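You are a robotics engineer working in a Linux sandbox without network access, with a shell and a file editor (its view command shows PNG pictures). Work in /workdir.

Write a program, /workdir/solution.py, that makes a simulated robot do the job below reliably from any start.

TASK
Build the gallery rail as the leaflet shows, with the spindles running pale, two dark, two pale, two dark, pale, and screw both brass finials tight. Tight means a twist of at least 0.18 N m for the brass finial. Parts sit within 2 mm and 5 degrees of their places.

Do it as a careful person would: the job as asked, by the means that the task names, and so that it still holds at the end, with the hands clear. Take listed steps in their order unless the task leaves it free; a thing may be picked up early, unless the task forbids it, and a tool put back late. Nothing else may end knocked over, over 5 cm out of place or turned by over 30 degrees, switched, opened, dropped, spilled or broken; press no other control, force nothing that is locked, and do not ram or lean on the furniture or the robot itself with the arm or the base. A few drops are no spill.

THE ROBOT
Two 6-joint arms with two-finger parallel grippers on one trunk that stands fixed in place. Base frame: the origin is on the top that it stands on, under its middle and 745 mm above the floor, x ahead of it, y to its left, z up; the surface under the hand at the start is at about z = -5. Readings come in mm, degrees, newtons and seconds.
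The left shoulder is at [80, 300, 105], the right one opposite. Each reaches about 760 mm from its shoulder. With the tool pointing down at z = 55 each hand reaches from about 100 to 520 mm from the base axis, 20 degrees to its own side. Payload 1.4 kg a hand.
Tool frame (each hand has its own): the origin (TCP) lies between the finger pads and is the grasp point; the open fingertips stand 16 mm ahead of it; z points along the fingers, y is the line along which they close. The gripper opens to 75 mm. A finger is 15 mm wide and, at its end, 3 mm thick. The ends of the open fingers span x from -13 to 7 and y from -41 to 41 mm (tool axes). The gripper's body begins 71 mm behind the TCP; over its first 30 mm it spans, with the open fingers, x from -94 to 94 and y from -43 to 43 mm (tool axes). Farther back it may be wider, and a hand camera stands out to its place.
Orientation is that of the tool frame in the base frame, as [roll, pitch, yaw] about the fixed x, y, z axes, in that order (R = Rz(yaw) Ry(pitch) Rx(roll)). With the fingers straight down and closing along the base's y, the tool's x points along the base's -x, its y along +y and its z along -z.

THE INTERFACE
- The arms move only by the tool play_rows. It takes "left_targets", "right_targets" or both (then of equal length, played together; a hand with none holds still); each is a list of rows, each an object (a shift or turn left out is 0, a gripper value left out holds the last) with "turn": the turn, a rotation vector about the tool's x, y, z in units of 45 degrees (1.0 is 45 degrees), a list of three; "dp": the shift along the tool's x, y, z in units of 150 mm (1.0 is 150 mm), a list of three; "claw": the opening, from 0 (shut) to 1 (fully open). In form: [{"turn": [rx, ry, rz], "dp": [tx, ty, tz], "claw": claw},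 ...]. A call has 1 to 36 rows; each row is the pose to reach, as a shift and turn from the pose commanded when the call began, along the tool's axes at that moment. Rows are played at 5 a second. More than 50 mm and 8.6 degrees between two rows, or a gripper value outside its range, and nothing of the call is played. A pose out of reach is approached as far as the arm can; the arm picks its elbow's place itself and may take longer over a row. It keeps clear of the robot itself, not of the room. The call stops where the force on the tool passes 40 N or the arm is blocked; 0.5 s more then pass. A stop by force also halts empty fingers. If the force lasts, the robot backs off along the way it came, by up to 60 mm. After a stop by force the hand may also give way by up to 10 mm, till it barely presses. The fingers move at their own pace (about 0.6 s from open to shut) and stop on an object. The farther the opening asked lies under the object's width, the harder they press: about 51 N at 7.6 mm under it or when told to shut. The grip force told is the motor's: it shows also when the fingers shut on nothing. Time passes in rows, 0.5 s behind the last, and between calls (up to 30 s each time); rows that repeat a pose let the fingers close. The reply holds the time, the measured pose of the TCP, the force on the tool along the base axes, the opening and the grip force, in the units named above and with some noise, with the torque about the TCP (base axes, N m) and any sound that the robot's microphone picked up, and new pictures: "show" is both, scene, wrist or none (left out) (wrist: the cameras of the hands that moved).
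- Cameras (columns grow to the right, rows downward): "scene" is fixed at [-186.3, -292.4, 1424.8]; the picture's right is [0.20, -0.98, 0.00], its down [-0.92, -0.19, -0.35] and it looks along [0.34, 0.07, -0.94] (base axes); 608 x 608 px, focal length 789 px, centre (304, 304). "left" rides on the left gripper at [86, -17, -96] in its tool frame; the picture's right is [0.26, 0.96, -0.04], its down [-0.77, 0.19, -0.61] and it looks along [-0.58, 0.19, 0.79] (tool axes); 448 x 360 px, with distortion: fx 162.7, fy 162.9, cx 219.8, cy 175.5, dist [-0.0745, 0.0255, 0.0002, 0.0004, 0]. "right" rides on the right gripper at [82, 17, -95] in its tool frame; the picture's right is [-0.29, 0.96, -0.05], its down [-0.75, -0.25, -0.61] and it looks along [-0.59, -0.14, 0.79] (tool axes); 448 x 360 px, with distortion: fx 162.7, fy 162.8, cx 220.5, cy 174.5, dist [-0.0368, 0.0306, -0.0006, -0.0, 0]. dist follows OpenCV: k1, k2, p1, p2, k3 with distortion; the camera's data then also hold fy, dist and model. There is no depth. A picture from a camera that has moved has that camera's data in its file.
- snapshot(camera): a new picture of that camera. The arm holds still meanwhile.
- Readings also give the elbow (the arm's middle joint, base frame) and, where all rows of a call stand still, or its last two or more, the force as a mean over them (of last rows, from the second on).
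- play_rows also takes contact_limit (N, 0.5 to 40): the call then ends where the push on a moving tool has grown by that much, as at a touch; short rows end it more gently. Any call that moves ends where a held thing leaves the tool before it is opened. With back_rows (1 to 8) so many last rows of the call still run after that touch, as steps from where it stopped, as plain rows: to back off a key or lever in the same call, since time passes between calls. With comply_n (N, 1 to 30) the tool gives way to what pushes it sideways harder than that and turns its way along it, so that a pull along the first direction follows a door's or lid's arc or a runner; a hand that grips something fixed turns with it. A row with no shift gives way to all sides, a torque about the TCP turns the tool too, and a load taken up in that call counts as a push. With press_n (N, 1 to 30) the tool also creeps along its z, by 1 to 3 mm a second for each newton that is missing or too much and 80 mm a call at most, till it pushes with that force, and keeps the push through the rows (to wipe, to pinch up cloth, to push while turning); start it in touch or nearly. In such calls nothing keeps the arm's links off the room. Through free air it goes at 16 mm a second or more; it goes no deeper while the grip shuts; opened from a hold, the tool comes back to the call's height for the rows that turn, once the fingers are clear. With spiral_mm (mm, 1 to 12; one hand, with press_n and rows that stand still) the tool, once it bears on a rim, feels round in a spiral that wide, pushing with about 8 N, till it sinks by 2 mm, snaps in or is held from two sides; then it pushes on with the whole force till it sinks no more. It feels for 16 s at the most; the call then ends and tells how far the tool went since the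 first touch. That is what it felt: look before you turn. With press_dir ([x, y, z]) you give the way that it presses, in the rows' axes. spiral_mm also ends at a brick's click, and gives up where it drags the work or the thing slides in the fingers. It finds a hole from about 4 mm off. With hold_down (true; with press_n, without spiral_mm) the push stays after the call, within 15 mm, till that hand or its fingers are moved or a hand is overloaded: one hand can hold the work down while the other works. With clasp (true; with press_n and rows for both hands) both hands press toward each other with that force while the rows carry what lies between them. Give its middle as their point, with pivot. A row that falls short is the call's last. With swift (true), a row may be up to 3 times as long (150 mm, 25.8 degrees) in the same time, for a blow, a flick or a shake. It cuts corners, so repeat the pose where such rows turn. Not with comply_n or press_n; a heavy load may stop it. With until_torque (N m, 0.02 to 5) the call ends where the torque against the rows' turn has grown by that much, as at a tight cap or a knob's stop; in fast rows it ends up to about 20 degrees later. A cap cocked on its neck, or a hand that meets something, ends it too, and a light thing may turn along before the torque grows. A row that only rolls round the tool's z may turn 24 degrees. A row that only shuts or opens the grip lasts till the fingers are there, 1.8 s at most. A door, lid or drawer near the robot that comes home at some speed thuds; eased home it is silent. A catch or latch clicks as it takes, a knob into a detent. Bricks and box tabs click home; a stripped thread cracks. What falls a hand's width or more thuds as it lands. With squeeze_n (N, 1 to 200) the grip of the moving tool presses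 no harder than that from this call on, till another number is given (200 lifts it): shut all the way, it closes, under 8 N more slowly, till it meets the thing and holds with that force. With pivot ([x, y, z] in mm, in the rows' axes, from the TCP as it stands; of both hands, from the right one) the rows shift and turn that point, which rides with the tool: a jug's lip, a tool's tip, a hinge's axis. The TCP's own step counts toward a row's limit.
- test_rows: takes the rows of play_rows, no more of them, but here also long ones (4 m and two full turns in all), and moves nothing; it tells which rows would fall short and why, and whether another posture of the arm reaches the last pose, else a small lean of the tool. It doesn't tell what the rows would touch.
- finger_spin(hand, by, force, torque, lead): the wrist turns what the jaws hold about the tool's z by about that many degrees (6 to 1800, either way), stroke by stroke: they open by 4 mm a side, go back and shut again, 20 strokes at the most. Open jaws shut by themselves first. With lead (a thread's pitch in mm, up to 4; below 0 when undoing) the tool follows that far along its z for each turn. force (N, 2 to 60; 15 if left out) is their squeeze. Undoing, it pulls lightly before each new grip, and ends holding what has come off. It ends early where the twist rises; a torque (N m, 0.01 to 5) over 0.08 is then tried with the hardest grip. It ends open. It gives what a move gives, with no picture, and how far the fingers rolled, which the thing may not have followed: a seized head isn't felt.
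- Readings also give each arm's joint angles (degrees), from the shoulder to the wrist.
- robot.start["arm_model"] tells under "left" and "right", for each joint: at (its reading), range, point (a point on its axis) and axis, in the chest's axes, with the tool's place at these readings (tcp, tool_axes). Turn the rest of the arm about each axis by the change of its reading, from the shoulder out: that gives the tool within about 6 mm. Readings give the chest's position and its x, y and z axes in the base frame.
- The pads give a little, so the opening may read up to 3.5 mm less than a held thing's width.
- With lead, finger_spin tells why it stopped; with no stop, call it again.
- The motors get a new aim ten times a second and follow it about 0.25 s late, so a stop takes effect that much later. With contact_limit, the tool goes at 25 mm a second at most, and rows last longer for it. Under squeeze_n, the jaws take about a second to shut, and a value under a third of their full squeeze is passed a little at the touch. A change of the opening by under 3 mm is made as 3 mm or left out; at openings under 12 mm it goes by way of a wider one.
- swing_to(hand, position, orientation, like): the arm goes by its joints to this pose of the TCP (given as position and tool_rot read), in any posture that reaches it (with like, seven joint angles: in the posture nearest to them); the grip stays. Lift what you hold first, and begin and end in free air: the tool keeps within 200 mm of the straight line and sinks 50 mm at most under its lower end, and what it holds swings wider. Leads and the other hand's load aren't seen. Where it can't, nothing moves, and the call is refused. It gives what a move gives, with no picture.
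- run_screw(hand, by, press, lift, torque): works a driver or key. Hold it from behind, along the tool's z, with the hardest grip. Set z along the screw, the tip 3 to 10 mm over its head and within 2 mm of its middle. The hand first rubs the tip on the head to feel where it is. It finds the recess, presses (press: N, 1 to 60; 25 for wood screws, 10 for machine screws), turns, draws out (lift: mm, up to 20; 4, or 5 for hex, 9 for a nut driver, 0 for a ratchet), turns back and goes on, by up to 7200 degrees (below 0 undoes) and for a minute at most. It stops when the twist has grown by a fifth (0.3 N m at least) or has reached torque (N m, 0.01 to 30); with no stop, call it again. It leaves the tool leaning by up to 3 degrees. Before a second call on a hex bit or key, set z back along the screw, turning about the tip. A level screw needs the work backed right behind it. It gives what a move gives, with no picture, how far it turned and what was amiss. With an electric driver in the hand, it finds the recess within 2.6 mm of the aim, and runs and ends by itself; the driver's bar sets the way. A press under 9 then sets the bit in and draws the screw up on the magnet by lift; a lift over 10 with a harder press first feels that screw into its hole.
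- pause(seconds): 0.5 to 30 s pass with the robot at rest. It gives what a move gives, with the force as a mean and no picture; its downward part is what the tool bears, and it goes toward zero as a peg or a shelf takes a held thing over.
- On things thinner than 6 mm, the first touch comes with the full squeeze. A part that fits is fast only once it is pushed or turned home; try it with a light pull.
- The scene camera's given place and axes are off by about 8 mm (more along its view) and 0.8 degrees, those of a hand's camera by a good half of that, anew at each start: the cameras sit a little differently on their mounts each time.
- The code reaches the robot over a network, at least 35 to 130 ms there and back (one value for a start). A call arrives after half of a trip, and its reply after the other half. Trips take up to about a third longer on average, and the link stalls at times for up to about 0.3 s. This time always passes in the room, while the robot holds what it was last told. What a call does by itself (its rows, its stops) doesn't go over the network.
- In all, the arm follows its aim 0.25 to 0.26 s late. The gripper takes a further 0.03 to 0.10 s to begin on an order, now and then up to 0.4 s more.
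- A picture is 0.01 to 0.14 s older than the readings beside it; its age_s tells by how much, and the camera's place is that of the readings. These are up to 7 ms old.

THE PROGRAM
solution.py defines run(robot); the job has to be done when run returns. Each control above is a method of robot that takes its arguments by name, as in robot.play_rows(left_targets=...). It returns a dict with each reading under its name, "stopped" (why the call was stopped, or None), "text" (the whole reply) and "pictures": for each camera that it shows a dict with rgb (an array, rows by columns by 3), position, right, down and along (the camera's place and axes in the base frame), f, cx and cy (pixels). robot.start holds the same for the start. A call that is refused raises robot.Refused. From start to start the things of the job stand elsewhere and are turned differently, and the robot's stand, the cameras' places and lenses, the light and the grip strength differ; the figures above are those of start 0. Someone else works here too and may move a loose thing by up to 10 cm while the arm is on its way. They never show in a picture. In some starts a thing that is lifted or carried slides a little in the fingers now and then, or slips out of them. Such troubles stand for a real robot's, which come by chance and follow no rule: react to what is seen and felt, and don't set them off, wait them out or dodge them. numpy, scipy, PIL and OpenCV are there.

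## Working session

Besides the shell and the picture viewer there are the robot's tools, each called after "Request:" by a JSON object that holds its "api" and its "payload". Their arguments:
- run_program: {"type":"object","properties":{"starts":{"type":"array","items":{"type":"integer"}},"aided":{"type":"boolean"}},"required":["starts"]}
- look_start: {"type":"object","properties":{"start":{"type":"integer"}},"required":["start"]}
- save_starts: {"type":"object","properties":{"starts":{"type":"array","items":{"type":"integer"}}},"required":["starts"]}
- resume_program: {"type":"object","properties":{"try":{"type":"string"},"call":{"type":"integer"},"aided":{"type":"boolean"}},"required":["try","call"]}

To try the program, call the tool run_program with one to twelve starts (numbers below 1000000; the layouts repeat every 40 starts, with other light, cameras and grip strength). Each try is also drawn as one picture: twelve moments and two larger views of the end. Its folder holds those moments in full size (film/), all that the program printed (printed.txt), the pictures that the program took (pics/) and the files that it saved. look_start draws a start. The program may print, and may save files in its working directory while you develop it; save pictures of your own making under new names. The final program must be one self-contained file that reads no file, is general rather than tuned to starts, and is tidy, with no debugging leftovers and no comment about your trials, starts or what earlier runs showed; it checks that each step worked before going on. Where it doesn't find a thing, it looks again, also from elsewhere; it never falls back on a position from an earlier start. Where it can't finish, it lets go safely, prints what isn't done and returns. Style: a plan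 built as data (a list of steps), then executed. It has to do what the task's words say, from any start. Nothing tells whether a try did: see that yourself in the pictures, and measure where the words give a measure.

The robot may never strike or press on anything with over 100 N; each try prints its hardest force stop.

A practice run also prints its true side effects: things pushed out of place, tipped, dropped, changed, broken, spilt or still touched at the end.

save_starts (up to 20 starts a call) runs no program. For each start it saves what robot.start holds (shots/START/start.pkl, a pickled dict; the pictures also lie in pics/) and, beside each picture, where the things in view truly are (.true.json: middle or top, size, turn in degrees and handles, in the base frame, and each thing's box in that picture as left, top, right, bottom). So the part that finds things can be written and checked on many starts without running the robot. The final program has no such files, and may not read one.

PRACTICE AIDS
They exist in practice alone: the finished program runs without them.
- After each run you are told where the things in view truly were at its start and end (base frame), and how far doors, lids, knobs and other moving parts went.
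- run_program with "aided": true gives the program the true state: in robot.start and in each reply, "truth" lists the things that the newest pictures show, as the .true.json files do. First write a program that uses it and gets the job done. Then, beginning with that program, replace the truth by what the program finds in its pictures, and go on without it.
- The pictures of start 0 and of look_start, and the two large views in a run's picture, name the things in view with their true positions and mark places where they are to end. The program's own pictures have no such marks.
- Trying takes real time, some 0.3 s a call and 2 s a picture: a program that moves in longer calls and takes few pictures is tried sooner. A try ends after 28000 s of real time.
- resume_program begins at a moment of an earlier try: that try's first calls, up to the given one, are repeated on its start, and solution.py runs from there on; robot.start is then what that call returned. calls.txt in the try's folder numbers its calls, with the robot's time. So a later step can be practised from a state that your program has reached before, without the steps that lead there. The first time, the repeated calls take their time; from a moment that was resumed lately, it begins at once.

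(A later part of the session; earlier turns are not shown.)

View /workdir/v/a.png

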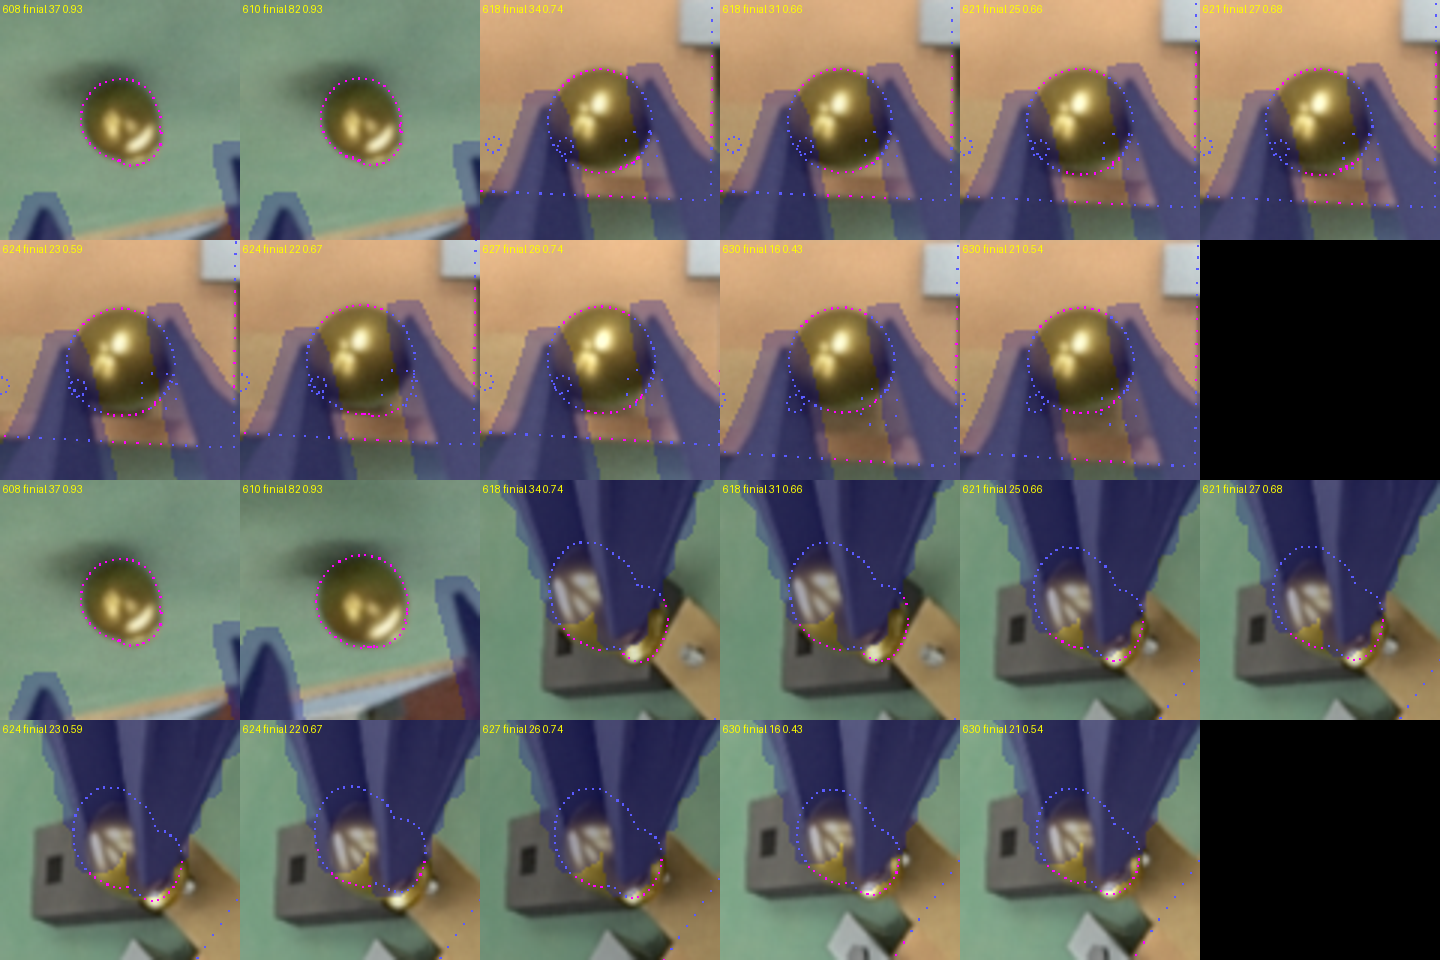

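```bash
cd /workdir && ls && wc -l src/*.py && cat src/a_head.py src/b_geometry.py src/c_kinematics.py src/d_shapes.py
```

```text
build.py
cal1.pkl
cal1.py
cal2.pkl
cal2.py
cal3.py
cal4.py
cal5.py
db.pkl
db0.pkl
dev.py
ed.py
exp
lint.py
lst.py
mkdb.py
mkdb2.py
mkresume.py
pics
plantest.py
replay.py
runs
rv.py
shim.py
shots
solution.py
src
start0
t.py
t10.py
t2.py
t3.py
t4.py
t5.py
t6.py
t7.py
t8.py
t9.py
tr
v
    19 src/a_head.py
   147 src/b_geometry.py
   117 src/c_kinematics.py
    33 src/cam0.py
   123 src/d_shapes.py
   239 src/e_views.py
   103 src/f_calibration.py
    30 src/fit0.py
    90 src/g_paths.py
   265 src/h_arm.py
   239 src/i_survey.py
   163 src/j_routes.py
   129 src/k_sight.py
    34 src/kin0.py
   148 src/l_skills.py
   105 src/m_screwing.py
    79 src/n_recovery.py
   123 src/o_plan.py
  2186 total
"""Builds the gallery rail with two arms.

The clamped board is the reference for everything: each hand picture that shows it refines a
model of the arms' errors, and every part is found by fitting its known shape to pictures, both
where it lies and while it is held.  Lengths are in mm, angles in degrees, poses are 4 x 4.
"""
import itertools
import re
from contextlib import contextmanager, suppress
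from dataclasses import dataclass, replace
from functools import reduce
from typing import Callable

import cv2
import numpy as np
from scipy import ndimage
from scipy.spatial.distance import cdist
from scipy.spatial.transform import Rotation


# ----------------------------------------------------------------------------- geometry

X, Y, UP = np.eye(3)
RANDOM = np.random.default_rng(0)


def norm(v):
    return np.linalg.norm(v, axis=-1)


def unit(v):
    v = np.asarray(v, float)
    return v / np.maximum(norm(v), 1e-12)[..., None]


def rotation(vector):
    """Rotation matrices from rotation vectors in degrees."""
    vector = np.radians(np.asarray(vector, float))
    return Rotation.from_rotvec(vector.reshape(-1, 3)).as_matrix().reshape(vector.shape + (3,))


def rotation_vector(matrix):
    matrix = np.asarray(matrix)[..., :3, :3]
    vector = Rotation.from_matrix(matrix.reshape(-1, 3, 3)).as_rotvec(degrees=True)
    return vector.reshape(matrix.shape[:-1])


def pose(axes=np.eye(3), origin=(0, 0, 0)):
    axes, origin = np.asarray(axes, float), np.asarray(origin, float)
    result = np.zeros(np.broadcast_shapes(axes.shape[:-2], origin.shape[:-1]) + (4, 4))
    result[..., :3, :3], result[..., :3, 3], result[..., 3, 3] = axes, origin, 1
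    return result


def shift(vector):
    return pose(origin=vector)


def turn(axis, angle):
    return pose(rotation(np.asarray(angle, float)[..., None] * axis))


def inverse(frame):
    axes = np.swapaxes(frame[..., :3, :3], -1, -2)
    return pose(axes, -(axes @ frame[..., :3, 3:])[..., 0])


def place(frame, points):
    """Points (n x 3) of a frame, or of each of several, in the outer frame."""
    return np.asarray(points, float) @ np.swapaxes(frame[..., :3, :3], -1, -2) + frame[..., None, :3, 3]


def origin(frame):
    return frame[..., :3, 3]


def nudged(frame, step):
    """The frame after a small turn and shift (six numbers) along its own axes."""
    return frame @ pose(rotation(step[..., :3]), step[..., 3:])


def difference(start, end):
    """The step that nudges one frame into another."""
    between = inverse(start) @ end
    return np.concatenate([rotation_vector(between), origin(between)], -1)


def blend(start, end, fractions):
    """Poses on the straight way between two poses."""
    fractions = np.asarray(fractions, float)[:, None]
    step = difference(start, end)
    return nudged(start, fractions * step)


def flat(spots):
    """Level poses from x, y, z and heading."""
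    spots = np.asarray(spots, float)
    return pose(rotation(spots[..., 3:] * UP), spots[..., :3])


def heading(frame):
    return np.degrees(np.arctan2(frame[..., 1, 0], frame[..., 0, 0]))


def angle_between(a, b):
    return np.degrees(np.arccos(np.clip((unit(a) * unit(b)).sum(-1), -1, 1)))


def grid(*axes):
    return np.array(list(itertools.product(*axes)), float)


@dataclass
class Box:
    frame: np.ndarray
    half: np.ndarray

    def moved(self, frame):
        return Box(frame @ self.frame, self.half)

    def corners(self):
        return place(self.frame, grid((-1, 1), (-1, 1), (-1, 1)) * self.half)

    def along_edges(self, count):
        """Points strewn along the twelve edges, from the middle and along the box's own axes."""
        steps = (np.arange(count)[:, None] + 0.5) * (0.8192, 0.6710, 0.5497, 0.4142) % 1
        free = np.searchsorted(np.cumsum(self.half ** 0.7) / (self.half ** 0.7).sum(), steps[:, 3])
        return self.half * np.where(np.eye(3)[free], 2 * steps[:, :3] - 1, np.sign(steps[:, :3] - 0.5))

    def distance(self, points):
        beyond = np.abs((points - origin(self.frame)) @ self.frame[:3, :3]) - self.half
        return norm(np.maximum(beyond, 0)) + np.minimum(beyond.max(-1), 0)

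    def entry(self, eye, rays, margin=0.0):
        """At what multiple of each ray from the eye the box begins; infinite where it is missed."""
        eye = (eye - origin(self.frame)) @ self.frame[:3, :3]
        rays = rays @ self.frame[:3, :3] + 1e-9
        middle, spread = np.moveaxis(-eye / rays, -1, 0), np.moveaxis((self.half + margin) / np.abs(rays), -1, 0)
        first, last = reduce(np.maximum, middle - spread), reduce(np.minimum, middle + spread)
        return np.where((first < last) & (last > 0), first, np.inf)


def box(low, high):
    low, high = np.array(low, float), np.array(high, float)
    return Box(shift((low + high) / 2), (high - low) / 2)


def ball_row(start, end, radius, count):
    """Balls (x, y, z, radius) in a row."""
    return np.column_stack([np.linspace(start, end, count), np.full(count, radius)])


def move_balls(frame, balls):
    centres = place(frame, balls[:, :3])
    return np.concatenate([centres, np.broadcast_to(balls[:, 3:], centres.shape[:-1] + (1,))], -1)



def climb(score, samples, spread, rounds=7, kept=30):
    """The best sample and its score, after breeding ever closer variations of the good ones."""
    for number in range(rounds):
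        best = samples[np.argsort(-score(samples))[:kept]]
        noise = RANDOM.normal(size=(12,) + best.shape) * spread * 0.7 ** number
        samples = np.vstack([best, *(best + noise)])
    scores = score(samples)
    return samples[scores.argmax()], scores.max()

# ----------------------------------------------------------------------------- the robot's shape

SIDES = {"left": 1, "right": -1}
JOINT_LOW = np.array([-148.0, -88, 2, -88, 2, -118])
JOINT_HIGH = np.array([173.0, 118, 175, 88, 178, 118])
SHOULDER_OUT, UPPER_ARM, WRIST = 20.0, 264.0, 74.05
FOREARM = np.array([-60.0, 0, 245])
HAND = np.array([44.0, 0, 166.3])
FULL_OPENING = 75.0
TOOL_DOWN = pose(np.diag([-1.0, 1, -1]))


def shoulder(side):
    return np.array([60.0, 300 * side, 105])


def joint_axes(side):
    return np.array([-side * UP, Y, Y, Y, -side * X, -side * UP])


def link_frames(side, joints):
    """The frames of the six links, the last with its origin at the TCP."""
    angles = np.asarray(joints, float) - [0, 0, 0, 0, 90, 0]
    offsets = np.array([shoulder(side), SHOULDER_OUT * X, UPPER_ARM * UP, FOREARM, WRIST * UP, 0 * X])
    steps = pose(rotation(angles[..., None] * joint_axes(side)), offsets)
    frames = list(itertools.accumulate(np.moveaxis(steps, -3, 0), np.matmul))
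    return frames[:5] + [frames[5] @ shift(HAND)]


def tool_pose(side, joints):
    return link_frames(side, joints)[5]


def joints_for(side, tool):
    """Joint angles for tool poses, whatever the joints' ranges; NaN beyond the arm's length."""
    wrist = origin(tool @ shift(-HAND)) - shoulder(side)
    swing = np.degrees(np.arctan2(wrist[..., 1], wrist[..., 0]))
    axes = turn(UP, -swing) @ tool
    yaw = np.degrees(np.arcsin(np.clip(-axes[..., 1, 2], -1, 1)))
    pitch = np.arctan2(axes[..., 0, 2], axes[..., 2, 2]) % (2 * np.pi)
    rest = turn(X, -yaw) @ turn(Y, -np.degrees(pitch)) @ axes
    roll = np.degrees(np.arctan2(rest[..., 1, 0], rest[..., 0, 0]))
    out = norm(wrist[..., :2]) - SHOULDER_OUT - WRIST * np.sin(pitch)
    up = wrist[..., 2] - WRIST * np.cos(pitch)
    length, crank = norm(FOREARM), np.arctan2(-FOREARM[0], FOREARM[2])
    cosine = (out ** 2 + up ** 2 - UPPER_ARM ** 2 - length ** 2) / (2 * UPPER_ARM * length)
    bend = np.where(np.abs(cosine) <= 1, np.arccos(np.clip(cosine, -1, 1)), np.nan)
    lean = np.arctan2(out, up) - np.arctan2(length * np.sin(bend), UPPER_ARM + length * np.cos(bend))
    pitches = np.degrees([lean, bend + crank, pitch - lean - bend - crank])
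    return np.stack([-side * swing, *pitches, 90 - side * yaw, -side * roll], -1)


def gravity_torques(side, joints):
    """Roughly what the arm's weight asks of its second to fifth joint, in N m."""
    frames, axes = link_frames(side, joints), joint_axes(side)
    masses = ((1, 1.5, (0, 0, 132)), (2, 1.0, (-50, 0, 120)), (3, 0.6, (-20, 0, 40)), (5, 0.9, (-44, 0, -110)))
    torques = np.zeros(np.shape(joints)[:-1] + (4,))
    for link, mass, centre in masses:
        middle = origin(frames[link]) + frames[link][..., :3, :3] @ centre
        for joint in range(1, min(link, 4) + 1):
            lever, axis = middle - origin(frames[joint]), frames[joint][..., :3, :3] @ axes[joint]
            torques[..., joint - 1] += 9.81e-3 * mass * (lever[..., 0] * axis[..., 1] - lever[..., 1] * axis[..., 0])
    return torques


# A finger by its cross sections along the tool's z: z, the x of its back edge, its thickness.
FINGER_FRONT = 7.0
FINGER_SECTIONS = ((16, -3, 3), (8, -10, 4), (1, -16, 5), (-7, -25, 7), (-16, -34, 9), (-26, -46, 13),
                   (-38, -68, 17), (-48, -94, 21), (-70, -94, 22))
PALM = box((-94, -45, -200), (9, 45, -62))


def finger_balls():
    rows = []
    for z, back, thickness in FINGER_SECTIONS[:-2] + ((-57, -94, 22),):
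        radius = max(thickness / 2, 2.0)
        y, z = thickness / 2, min(z, 16 - radius)
        count = min(int((FINGER_FRONT - back) / radius / 1.8) + 1, 5)
        rows.append(ball_row((back + radius, y, z), (FINGER_FRONT - radius, y, z), radius, count))
    return np.vstack(rows)


FINGER_BALLS = finger_balls()
PALM_BALLS = np.vstack([ball_row((-83, y, -85), (-4, y, -85), 15, 4) for y in (-32, 0, 32)]
                       + [ball_row((-44, 0, -108), (-44, 0, -166), 36, 3), [(-83, 0, -98, 18)]])
LINK_BALLS = (np.vstack([ball_row((0, 0, -80), (0, 0, -40), 42, 2), [(15, 0, 0, 50)]]),
              np.vstack([ball_row((0, 0, 55), (0, 0, 215), 40, 5), [(0, 0, UPPER_ARM, 55)]]),
              np.vstack([ball_row((-60, 0, 70), (-60, 0, 200), 40, 4), [(-45, 0, 20, 55)]]),
              np.array([(0, 0, 0, 47), (-45, 0, 25, 38), (-52, 0, WRIST, 40)]))
TRUNK_BALLS = np.vstack([[(0, 0, 10, 58), (0, 0, 60, 42)], ball_row((-15, 0, 100), (-150, 0, 620), 30, 14),
                         ball_row((-150, 0, 650), (-130, 0, 740), 30, 3),
                         ball_row((-80, -35, 780), (-80, 35, 780), 75, 2)])
FOOT_PLATES = [box((24, 300 * side - 100, -12), (96, 300 * side + 100, 5)) for side in SIDES.values()]


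def hand_balls(side, opening):
    """Balls that cover the fingers, the palm and the camera, in the tool frame."""
    finger = FINGER_BALLS + (0, opening / 2, 0, 0)
    camera = [ball_row((5, -3 * side, -120), (65, -14 * side, -113), 10, 4), [(92, -18 * side, -108, 20)]]
    return np.vstack([finger, finger * (1, -1, 1, 1), PALM_BALLS] + camera)


def hand_outlines(opening):
    """Corner points of convex pieces that make up the fingers and the palm, in the tool frame."""
    sections = [grid((back, FINGER_FRONT), (opening / 2, opening / 2 + thickness), (z,))
                for z, back, thickness in FINGER_SECTIONS]
    pieces = [np.vstack(pair) for pair in zip(sections, sections[1:])]
    return pieces + [piece * (1, -1, 1) for piece in pieces] + [PALM.corners()]


def arm_balls(side, stand, joints, carried):
    """Balls that cover the links, followed by those given in the tool frame."""
    frames = stand @ np.array(link_frames(side, joints))
    parts = [move_balls(frame, balls) for frame, balls in zip(frames, LINK_BALLS)]
    return np.concatenate(parts + [move_balls(frames[5], carried)], -2)


# ----------------------------------------------------------------------------- the things of the job

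@dataclass(eq=False)
class Shape:
    """A kind of thing.  Its frame stands on the middle of its foot, with z along its axis."""
    name: str
    colour: str                 # which of a view's colour maps shows it
    pieces: list                # corner points of its convex pieces
    boxes: list                 # what a hand must keep clear of
    stances: list               # how it can rest, as its frame in a level frame on the table
    twins: np.ndarray           # the turns that leave it looking the same
    marks: tuple = ()           # rims of holes: points, the ways into the holes, the faces they are in

    def __post_init__(self):
        corners = np.vstack(self.pieces)
        self.bounds = box(corners.min(0), corners.max(0))
        self.middle, self.size = origin(self.bounds.frame), 2 * self.bounds.half
        count = 40 + int(self.size.max() / 4)
        rim = self.bounds.along_edges(count)
        self.around = self.middle + rim + np.sign(rim) * (np.abs(rim) == self.bounds.half) * self.depths(count)
        rim = self.bounds.along_edges(count)
        nearest = corners[norm(rim[:, None] + self.middle - corners).argmin(1)] - self.middle
        rim = rim if len(self.pieces) == 1 else nearest
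        self.inside = self.middle + np.sign(rim) * np.maximum(np.abs(rim) - self.depths(count), 0)
        radius = max(self.size.min() / 2, 3)
        tip = self.bounds.half * (self.size == self.size.max()) * (1 - radius / self.size.max())
        self.balls = ball_row(self.middle - tip, self.middle + tip, np.median(self.bounds.half) * 1.15,
                              int(self.size.max() / radius / 1.5) + 1)

    def depths(self, count):
        """Distances from the surface for probes, from close to it to as far as suits the size."""
        return np.geomspace(2, 4 + np.median(self.size) / 4, count)[:, None]


@dataclass(eq=False)
class Thing:
    shape: Shape
    frame: np.ndarray
    label: str = ""
    wear: np.ndarray = 0.0      # added costs of the grips that have been used on it
    turned: float = 0.0         # how far it has been screwed down
    doubtful: bool = False      # it may not be where the frame says
    false_alarms: int = 0       # how often it was missed and then found in the same place

    def least_share(self):
        """How much of its outline has to show for it to count as seen."""
        return (0.35 if self.shape is FINIAL else 0.5) * 0.7 ** self.false_alarms

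    def boxes(self):
        return [part.moved(self.frame) for part in self.shape.boxes]

    def middle(self):
        return origin(self.frame @ shift(self.shape.middle))


def circle(count):
    return rotation(np.arange(count)[:, None] * 360 / count * UP)[:, :, 0]


def turned(*sections):
    """Convex pieces of a turned part, each from its heights and radii."""
    return [np.vstack([circle(20) * radius + height * UP for height, radius in section]) for section in sections]


def upright(width, depth, bottom, top):
    return box((-width / 2, -depth / 2, bottom), (width / 2, depth / 2, top))


def spins(count):
    return turn(UP, np.arange(count) * 360 / count)


def lying(length, radius):
    return shift((-length / 2, 0, radius)) @ turn(Y, 90)


def rims(centres, radius, face, square=False):
    """Marks for round or square holes in a face that looks up (1) or down (-1)."""
    ways = np.repeat(circle(4), 2, 0) if square else circle(8)
    along = np.cross(ways, UP) * np.resize([0.45, -0.45], 8)[:, None] * square
    points = np.vstack([centre + (ways + along) * radius for centre in np.array(centres, float)])
    return points, np.tile(-ways, (len(centres), 1)), np.tile(face * UP, (len(points), 1))


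def boxy(name, colour, boxes, stances, twins, *marks):
    return Shape(name, colour, [part.corners() for part in boxes], boxes, stances, twins,
                 tuple(np.vstack(column) for column in zip(*marks)))


AS_IS = np.eye(4)
HOLES = [np.array([40.0 * number - 140, 0, 0]) for number in range(8)]
RODS = [np.array([-180.0, 0, 0]), np.array([180.0, 0, 0])]
BOARD_THICKNESS, ROD_TOP, POST_HEIGHT, RAIL_THICKNESS = 28.0, 87.0, 60.0, 16.0
TABLE, SPINDLE_TENON, TOP_TENON, POST_TENON = -BOARD_THICKNESS, 15.0, 8.0, 17.0
LEAD_IN, PITCH = 5.0, 1.0       # how far a finial slips over its rod unturned, and how far a turn takes it
BLOCK_HOLES = [np.array([x, y, 24 - SPINDLE_TENON]) for x in (-25.0, 25.0) for y in (-66, -22, 22, 66)]

BOARD = boxy("board", "warm", [box((-215, -25, -BOARD_THICKNESS), (215, 85, 0))], [], spins(1))
BOARD_TOP = boxy("board top", "warm", [box((-215, -25, -0.01), (215, 85, 0))], [], spins(1),
                 rims(HOLES, 4.2, 1), rims(RODS, 8.2, 1, square=True))
CLAMPS = boxy("clamps", "any", [upright(66, 32, -BOARD_THICKNESS, 18).moved(shift((x, 67, 0))) for x in (-231, 231)],
              [], spins(1))
ROD = boxy("rod", "any", [upright(6, 6, 0, ROD_TOP)], [], spins(1))
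SPINDLE = Shape("spindle", "any",
                turned([(0, 2.6), (1.5, 4), (15, 4)], [(15, 8), (21.5, 8), (24, 5)],
                       [(24, 4.8), (30, 7.3), (35, 8), (42, 7.2), (57, 4.6)], [(57, 5.5), (60, 5.5)],
                       [(60, 7), (75, 7)], [(75, 4), (81.5, 4), (83, 2.6)]),
                [upright(8, 8, 0, 83), upright(15, 15, 15, 75)], [lying(83, 8)], spins(24))
POST = boxy("post", "warm", [upright(24, 24, POST_TENON, 77), upright(16, 16, 0, POST_TENON)],
            [AS_IS, lying(77, 12), shift(77 * UP) @ turn(X, 180)], spins(4))
RAIL = boxy("rail", "warm", [upright(400, 26, 0, RAIL_THICKNESS)], [AS_IS], spins(2),
            rims([rod + RAIL_THICKNESS * UP for rod in RODS], 3.5, 1))
FINIAL = Shape("finial", "warm",
               turned([(0, 11), (3, 11), (5, 7)], [(5, 7), (10, 7)],
                      [(10, 7), (13.5, 11), (17.5, 13), (26, 13), (30.5, 11), (34, 7), (38, 0.8)]),
               [upright(22, 22, 0, 36)], [lying(38, 13), AS_IS], spins(24))
GALLERY = boxy("gallery", "warm", [upright(400, 26, 0, POST_HEIGHT + RAIL_THICKNESS)], [], spins(1))
SPINDLE_BLOCK = boxy("spindle block", "any", [upright(90, 176, 0, 24)], [AS_IS], spins(2))
POST_BLOCK = boxy("post block", "dark", [upright(110, 60, 0, 24)],
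                  [AS_IS, shift((0, 12, 30)) @ turn(X, 90), lying(24, 55)], spins(2))
LEAFLET = boxy("leaflet", "bright", [upright(420, 4, 0, 304)], [turn(X, -30)], spins(1))
LEAFLET.boxes.append(box((-210, 0, 0), (210, 195, 6)).moved(turn(X, 30)))
```

```bash
cd /workdir && cat src/e_views.py src/f_calibration.py
```

```text
# ----------------------------------------------------------------------------- pictures

TINTS = np.array([[1, 0, 0.06], [-1, 0.3, 0.06], [0, -0.3, 0.06]], np.float32)
GAMMA, EDGE_NOISE = 2.2, 0.45
NEAREST = 12.0


def ramp(image, low, high):
    """From -1 at the low value to 1 at the high one."""
    return np.clip(2 * (image - low) / (high - low) - 1, -1, 1)


def camera_pose(picture):
    left, _, right = np.linalg.svd(np.column_stack([picture[axis] for axis in ("right", "down", "along")]))
    return pose(left @ right, picture["position"])


class View:
    """A picture without lens distortion, its camera's pose, and where the robot fills it."""

    def __init__(self, picture, frame, arm=None, joints=None):
        self.frame, self.arm, self.joints, self.anchored = frame, arm, joints, False
        self.focal = picture["f"]
        self.centre = np.array([picture["cx"], picture["cy"]])
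        height, width = picture["rgb"].shape[:2]
        self.size = np.array([width, height])
        lens, plain = (np.array([[self.focal, 0, self.centre[0]], [0, fy, self.centre[1]], [0, 0, 1]])
                       for fy in (picture.get("fy", self.focal), self.focal))
        columns, rows = cv2.initUndistortRectifyMap(lens, np.array(picture.get("dist", np.zeros(5)), float), None,
                                                    plain, (width, height), cv2.CV_32FC1)
        self.rgb = cv2.remap(picture["rgb"].astype(np.float32), columns, rows, cv2.INTER_CUBIC)
        self.tints = 55 * (np.maximum(self.rgb, 0) / 120) ** GAMMA @ TINTS
        self.blind = ((columns < 2) | (rows < 2) | (columns > width - 3) | (rows > height - 3)).astype(np.uint8)
        self.blind[[0, 1, -2, -1]] = self.blind[:, [0, 1, -2, -1]] = 1

    @property
    def eye(self):
        return origin(self.frame)

    def local(self, points):
        return (points - self.eye) @ self.frame[:3, :3]

    def flatten(self, local):
        """Pixels of points in the camera's frame; far outside the picture for those behind it."""
        depth = local[..., 2:]
        return np.where(depth > 1, local[..., :2] / np.maximum(depth, 1) * self.focal + self.centre, -1e4)

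    def project(self, points):
        return self.flatten(self.local(points))

    def look_up(self, image, pixels):
        cells = np.clip(pixels + 0.5, 0, self.size - 1).astype(int)
        return image[cells[..., 1], cells[..., 0]]

    def hull(self, corners):
        """The corners of a convex piece that outline it, in order and in the camera's frame."""
        local = self.local(corners)
        ahead, behind = local[local[:, 2] >= NEAREST], local[local[:, 2] < NEAREST]
        if len(ahead) and len(behind):
            share = (ahead[:, None, 2:] - NEAREST) / (ahead[:, None, 2:] - behind[:, 2:])
            ahead = np.vstack([ahead, *(ahead[:, None] + share * (behind - ahead[:, None]))])
        if len(ahead) < 3:
            return None
        return ahead[cv2.convexHull(self.flatten(ahead).astype(np.float32), returnPoints=False)[:, 0]]

    def mask(self, pieces, balls=(), margin=2):
        """The pixels that convex pieces and balls fill."""
        image = np.zeros(self.blind.shape, np.uint8)
        for hull in map(self.hull, pieces):
            if hull is not None:
                cv2.fillConvexPoly(image, np.round(self.flatten(hull)).astype(np.int32), 1)
        for ball in balls:
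            way = unit(ball[:3] - self.eye)
            side = unit(np.cross(way, (0.6, 0.1, 0.8)))
            hull = self.hull(ball[:3] + ball[3] * 1.05 * circle(12)[:, :2] @ (side, np.cross(way, side)))
            if hull is not None:
                cv2.fillConvexPoly(image, np.round(self.flatten(hull)).astype(np.int32), 1)
        return cv2.dilate(image, np.ones((2 * margin + 1,) * 2, np.uint8))

    def colour_map(self, colour, known=()):
        """1 where the picture has that colour, -1 where it has not, 0 on the robot and on known things."""
        red, green, blue = np.moveaxis(cv2.GaussianBlur(self.rgb, (0, 0), 0.7), -1, 0)
        redness, yellowness = (red - green) / (red + green + 20), (green - blue) / (green + blue + 20)
        table = (self.blind == 0) & (redness <= np.percentile(redness[self.blind == 0], 25))
        redness, yellowness = redness - np.median(redness[table]), yellowness - np.median(yellowness[table])
        brightness = green / np.median(green[table])
        image = ramp(redness, 0.03, 0.07)
        if colour == "warm":
            image = np.minimum(image, ramp(redness + yellowness / 2, 0.08, 0.16))
        elif colour == "dark":
            image = np.minimum(image, ramp(brightness, 1.0, 0.8))
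        elif colour == "bright":
            image = np.minimum(image, ramp(brightness, 0.7, 1.0))
        pieces = [place(thing.frame, piece) for thing in known for piece in thing.shape.pieces]
        return image * (1 - (self.blind | self.mask(pieces, margin=3)))

    def hole_map(self):
        """1 on small dark spots within brighter wood, fading over a few pixels around them."""
        red = cv2.GaussianBlur(self.rgb[..., 0], (0, 0), 0.7)
        around = cv2.morphologyEx(red, cv2.MORPH_CLOSE, np.ones((11, 11)))
        wood = cv2.blur(self.colour_map("warm"), (13, 13)) > 0.5
        spots = wood & (red < 0.8 * around) & (red == ndimage.minimum_filter(red, 7))
        return 1 / (1 + (ndimage.distance_transform_edt(~spots) / 4) ** 2) * (1 - self.blind)

    def hidden(self, points, things):
        """Which points lie outside the picture, on the robot, or behind one of the things."""
        hidden = self.look_up(self.blind, self.project(points)) > 0
        for thing in things:
            for part in thing.boxes():
                hidden |= part.entry(self.eye, points - self.eye, margin=2.0) < 0.98
        return hidden

    def presence(self, image, shape, frames):
        """1 where the colour map shows the shape at a pose and stops at its outline, -1 where it is not there."""
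        between = inverse(self.frame) @ frames
        probes = self.look_up(image, self.flatten(place(between, shape.inside)))
        inside = probes.sum(-1) / np.maximum(np.abs(probes).sum(-1), 0.4 * len(shape.inside))
        likely = inside > 0
        eyes = origin(inverse(between[likely]))[:, None]
        clear = np.isinf(shape.bounds.entry(eyes, shape.around - eyes, margin=1.0))
        probes = self.look_up(image, self.flatten(place(between[likely], shape.around))) * clear
        inside[likely] *= np.maximum(-probes, 0).sum(-1) / np.maximum(np.abs(probes).sum(-1), 0.15 * len(shape.around))
        return inside

    def coverage(self, image, shape, expected):
        """A score for poses near the expected one: how much of the colour the shape's box covers there."""
        core = self.mask([place(expected, shape.bounds.corners())]) * (1 - self.blind)
        pixels = np.argwhere(ndimage.maximum_filter(core, 71) * (image != 0))[:, ::-1]
        sample = pixels[RANDOM.permutation(len(pixels))[:2000]]
        rays = np.column_stack([sample - self.centre, np.full(len(sample), self.focal)])
        values = self.look_up(image, sample) * len(pixels) / max(len(sample), 1) / max(core.sum(), 500)

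        def score(frames):
            cameras = inverse(frames) @ self.frame
            ways = rays @ np.swapaxes(cameras[:, :3, :3], 1, 2)
            return np.isfinite(shape.bounds.entry(origin(cameras)[:, None], ways)) @ values

        return score

    def outline(self, shape, frame):
        """Points of the shape, in its own frame, where the picture should show an edge, and the ways out."""
        hulls = [hull for hull in (self.hull(place(frame, piece)) for piece in shape.pieces) if hull is not None]
        points, normals, borders = [np.zeros((0, 3))], [np.zeros((0, 2))], []
        for hull in hulls:
            pixels = self.flatten(hull)
            outward = unit((np.roll(pixels, -1, 0) - pixels)[:, ::-1] * (1, -1))
            borders.append((outward, (outward * pixels).sum(-1)))
            lengths = np.append(0, np.cumsum(norm(np.roll(hull, -1, 0) - hull)))
            stations = np.linspace(0, lengths[-1], 200 + int(lengths[-1]), endpoint=False)
            rim = np.column_stack([np.interp(stations, lengths[:-1], column, period=lengths[-1]) for column in hull.T])
            walked = np.cumsum(norm(np.diff(np.clip(self.flatten(rim), 0, self.size), axis=0)))
            chosen = np.flatnonzero(np.diff(walked // (2 + walked[-1] / 300), prepend=0))
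            points.append(rim[chosen])
            normals.append(outward[np.searchsorted(lengths, stations[chosen], "right") - 1])
        points, normals = np.vstack(points), np.vstack(normals)
        beside = self.flatten(points) + 1.5 * normals
        for outward, reach in borders:
            free = (beside @ outward.T - reach).max(-1) > 0.7
            points, normals, beside = points[free], normals[free], beside[free]
        return place(inverse(frame) @ self.frame, points), normals

    def rims(self, shape, frame):
        """The shape's marks that face the camera, as points in its own frame and ways out in the picture."""
        points, ways, faces = shape.marks
        facing = (unit(origin(inverse(frame) @ self.frame) - points) * faces).sum(-1) > 0.25
        points, ways, faces = points[facing], ways[facing], faces[facing]
        here, along, out = (self.project(place(frame, points + step)) for step in (0, np.cross(ways, faces), ways))
        normals = unit((along - here)[:, ::-1] * (1, -1))
        return points, normals * np.sign((normals * (out - here)).sum(-1))[:, None]

    def edges(self, pixels, normals, reach):
        """How far along each normal the colour leaves that of the inside, and whether it clearly does."""
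        offsets = np.arange(-reach - 2, reach + 2.1, 0.5)
        spots = (pixels[:, None] + offsets[:, None] * normals[:, None]).astype(np.float32)
        profile = cv2.remap(self.tints, spots[..., 0], spots[..., 1], cv2.INTER_LINEAR)
        own = np.median(self.look_up(self.tints, pixels - min(reach, 3) * normals), 0)
        slope = ndimage.gaussian_filter1d(profile, 1.4, axis=1, order=1)
        strength = norm(slope)
        peak = (strength >= np.roll(strength, 1, 1)) & (strength > np.roll(strength, -1, 1))
        merit = strength * peak * (((profile - own) * slope).sum(-1) > 0) * np.exp(-(offsets / reach) ** 2)
        merit[:, np.abs(offsets) > reach] = 0
        rows, best = np.arange(len(pixels)), np.clip(merit.argmax(1), 1, len(offsets) - 2)
        before, at, after = (strength[rows, best + step] for step in (-1, 0, 1))
        between = np.clip((before - after) / np.minimum(before - 2 * at + after, -1e-6) / 2, -1, 1)
        return offsets[best] + between / 2, (merit[rows, best] > 0) & (at > 0.15 + 0.05 * profile[..., 2].max(1))


@dataclass
class Fit:
    frame: np.ndarray
    information: np.ndarray     # what the pictures alone tell about a step of the frame
    matched: int                # how many points of the outline lie on an edge
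    share: float                # their share of those in sight


def looseness(turns, shifts):
    """The information of a guess that may be off by these angles and lengths along its own axes."""
    return np.diag(np.concatenate([np.broadcast_to(turns, 3), np.broadcast_to(shifts, 3)]) ** -2.0)


def fit(views, shape, guess, prior, others, reaches=(4, 3, 2, 2), stance=AS_IS, start=np.zeros(6)):
    """The frame near the guess in which the shape, standing in that stance, lies on the views' edges."""
    frame = nudged(guess, start)
    for reach in reaches:
        rows, misses, seen = [np.zeros((0, 6))], [np.zeros(0)], 0
        for view in views:
            points, normals = view.outline(shape, frame @ stance)
            if shape.marks and reach <= 3:
                points, normals = map(np.vstack, zip((points, normals), view.rims(shape, frame @ stance)))
            visible = ~view.hidden(place(frame @ stance, points), others)
            if not visible.any():
                continue
            points, normals, seen = place(stance, points[visible]), normals[visible], seen + visible.sum()
            moved = view.project(place(nudged(frame, np.vstack([np.zeros(6), np.eye(6) * 0.01])), points))
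            offsets, clear = view.edges(moved[0], normals, reach)
            rows.append(((moved[1:] - moved[0]) * normals).sum(-1).T[clear] / 0.01)
            misses.append(offsets[clear])
        rows, misses = np.vstack(rows), np.concatenate(misses)
        step, pull = np.zeros(6), prior @ difference(frame, guess)
        for scale in (reach, reach / 2, reach / 4, reach / 4):
            weights = 1 / (1 + ((misses - rows @ step) / scale) ** 2) / (EDGE_NOISE * reach / 2) ** 2
            information = rows.T * weights @ rows
            step = np.linalg.solve(information + prior, rows.T * weights @ misses + pull)
        frame = nudged(frame, step)
    matched = int((np.abs(misses - rows @ step) < 1).sum())
    return Fit(frame, information, matched, matched / max(seen, 1))


def best_fit(views, shape, guess, prior, others, stance=AS_IS, starts=20):
    """The best of several fits that start all over the guess's leeway."""
    steps = RANDOM.multivariate_normal(np.zeros(6), np.linalg.inv(prior), starts) * np.linspace(0, 1.4, starts)[:, None]

    def merit(result):
        step = difference(guess, result.frame)
        return result.matched * (3 - 1 / max(result.share, 0.1)) - step @ prior @ step

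    best = max((fit(views, shape, guess, prior, others, (4, 3, 3, 2), stance, step) for step in steps), key=merit)
    return fit(views, shape, guess, prior, others, (3, 2, 2), stance, difference(guess, best.frame))

# ----------------------------------------------------------------------------- what the readings miss

# An arm's errors: joint offsets, sag per N m, and steps of the camera on its mount and of the arm on its foot.
OFFSETS, SAG, MOUNT, FOOT = slice(0, 6), slice(6, 10), slice(10, 16), slice(16, 22)
USUAL_ERRORS = np.array([0] * 6 + [0.03, 0.07, 0.3, 0.8] + [0] * 12)
ERROR_SPREAD = np.array([1.2, 0.7, 0.9, 2, 2, 3] + [0.02, 0.05, 0.1, 0.25] + [0.5] * 3 + [4] * 3 + [0.3, 1, 0.1, 2, 2.5, 1.5])
JOINT_PLAY = np.array([0.14, 0.06, 0.06, 0.08, 0.08, 0.1])
BOARD_SPREAD = np.array([15.0, 15, 5, 3])
TABLE_HEIGHT = -5.0


def true_joints(side, joints, errors):
    return joints + errors[..., OFFSETS] + (errors[..., SAG] * gravity_torques(side, joints)) @ np.eye(6)[1:5]


def footing(side, errors):
    """How the whole arm stands off its drawing, in the base frame."""
    return nudged(shift(shoulder(side)), errors[..., FOOT]) @ shift(-shoulder(side))


@dataclass
class Sighting:
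    """The board as a hand's camera saw it."""
    side: int
    joints: np.ndarray
    board: np.ndarray
    information: np.ndarray


class Calibration:
    """Finds the board's place and each arm's errors from all sightings of the board."""

    def __init__(self, mounts):
        self.mounts = mounts
        self.values = np.concatenate([(0, 0, BOARD_THICKNESS + TABLE_HEIGHT, 0), USUAL_ERRORS, USUAL_ERRORS])
        self.expected = self.values.copy()
        self.spread = np.concatenate([BOARD_SPREAD, ERROR_SPREAD, ERROR_SPREAD])
        self.covariance = np.diag(self.spread ** 2)
        self.sightings = []

    @staticmethod
    def columns(side):
        """Where the board's place and this arm's errors stand among the values."""
        return np.concatenate([np.arange(4), 4 + np.arange(len(ERROR_SPREAD)) + len(ERROR_SPREAD) * (side < 0)])

    def errors(self, side):
        return self.values[self.columns(side)[4:]]

    def board(self):
        return flat(self.values[:4])

    def expect_board(self, spot):
        self.values[:4] = self.expected[:4] = spot

    def knows(self, arm):
        return arm is not None and sum(sighting.side == arm.side for sighting in self.sightings) >= 4

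    def mount(self, side):
        return nudged(self.mounts[side], self.errors(side)[MOUNT])

    def predict(self, side, joints):
        """The board in the camera's frame at each of these readings, and its step for each value."""
        values = self.values[self.columns(side)]
        values = values + np.vstack([0 * values, 0.01 * np.eye(len(values))])[:, None]
        errors = values[..., 4:]
        tools = footing(side, errors) @ tool_pose(side, true_joints(side, joints, errors))
        boards = inverse(tools @ nudged(self.mounts[side], errors[..., MOUNT])) @ flat(values[..., :4])
        return boards[0], np.moveaxis(difference(boards[0], boards[1:]), 0, -1) / 0.01

    @staticmethod
    def play(slopes):
        """The covariance of the board's step that the joints' play makes."""
        return slopes[..., 4:10] * JOINT_PLAY ** 2 @ np.swapaxes(slopes[..., 4:10], -1, -2)

    def doubt(self, side, joints):
        """The covariance of the board's step from where a picture at these readings should show it."""
        slopes, columns = self.predict(side, joints[None])[1][0], self.columns(side)
        return slopes @ self.covariance[np.ix_(columns, columns)] @ slopes.T + self.play(slopes)

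    def weigh(self, side, sightings):
        boards, slopes = self.predict(side, np.array([sighting.joints for sighting in sightings]))
        misses = difference(boards, np.array([sighting.board for sighting in sightings]))
        information = np.array([sighting.information for sighting in sightings])
        return misses, slopes, information @ np.linalg.inv(np.eye(6) + self.play(slopes) @ information)

    def add(self, sighting):
        """Takes a sighting in; gives the joints' play that explains what is left of it."""
        self.sightings = [each for each in self.sightings
                          if each.side != sighting.side or norm(each.joints - sighting.joints) > 2] + [sighting]
        for _ in range(3 if len(self.sightings) < 20 else 1):
            information, pull = np.diag(self.spread ** -2), (self.expected - self.values) / self.spread ** 2
            for side in {sighting.side for sighting in self.sightings}:
                misses, slopes, weights = self.weigh(side, [each for each in self.sightings if each.side == side])
                surprise = np.einsum("ni,nij,nj->n", misses, weights, misses)
                weights = weights / (1 + surprise / (20 + 3 * np.median(surprise)))[:, None, None]
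                columns = self.columns(side)
                information[np.ix_(columns, columns)] += np.einsum("nia,nij,njb->ab", slopes, weights, slopes)
                pull[columns] += np.einsum("nia,nij,nj->a", slopes, weights, misses)
            self.covariance = np.linalg.inv(information)
            self.values = self.values + self.covariance @ pull
        miss, slopes, weights = (each[0] for each in self.weigh(sighting.side, [sighting]))
        return JOINT_PLAY ** 2 * (slopes[:, 4:10].T @ weights @ miss)
```

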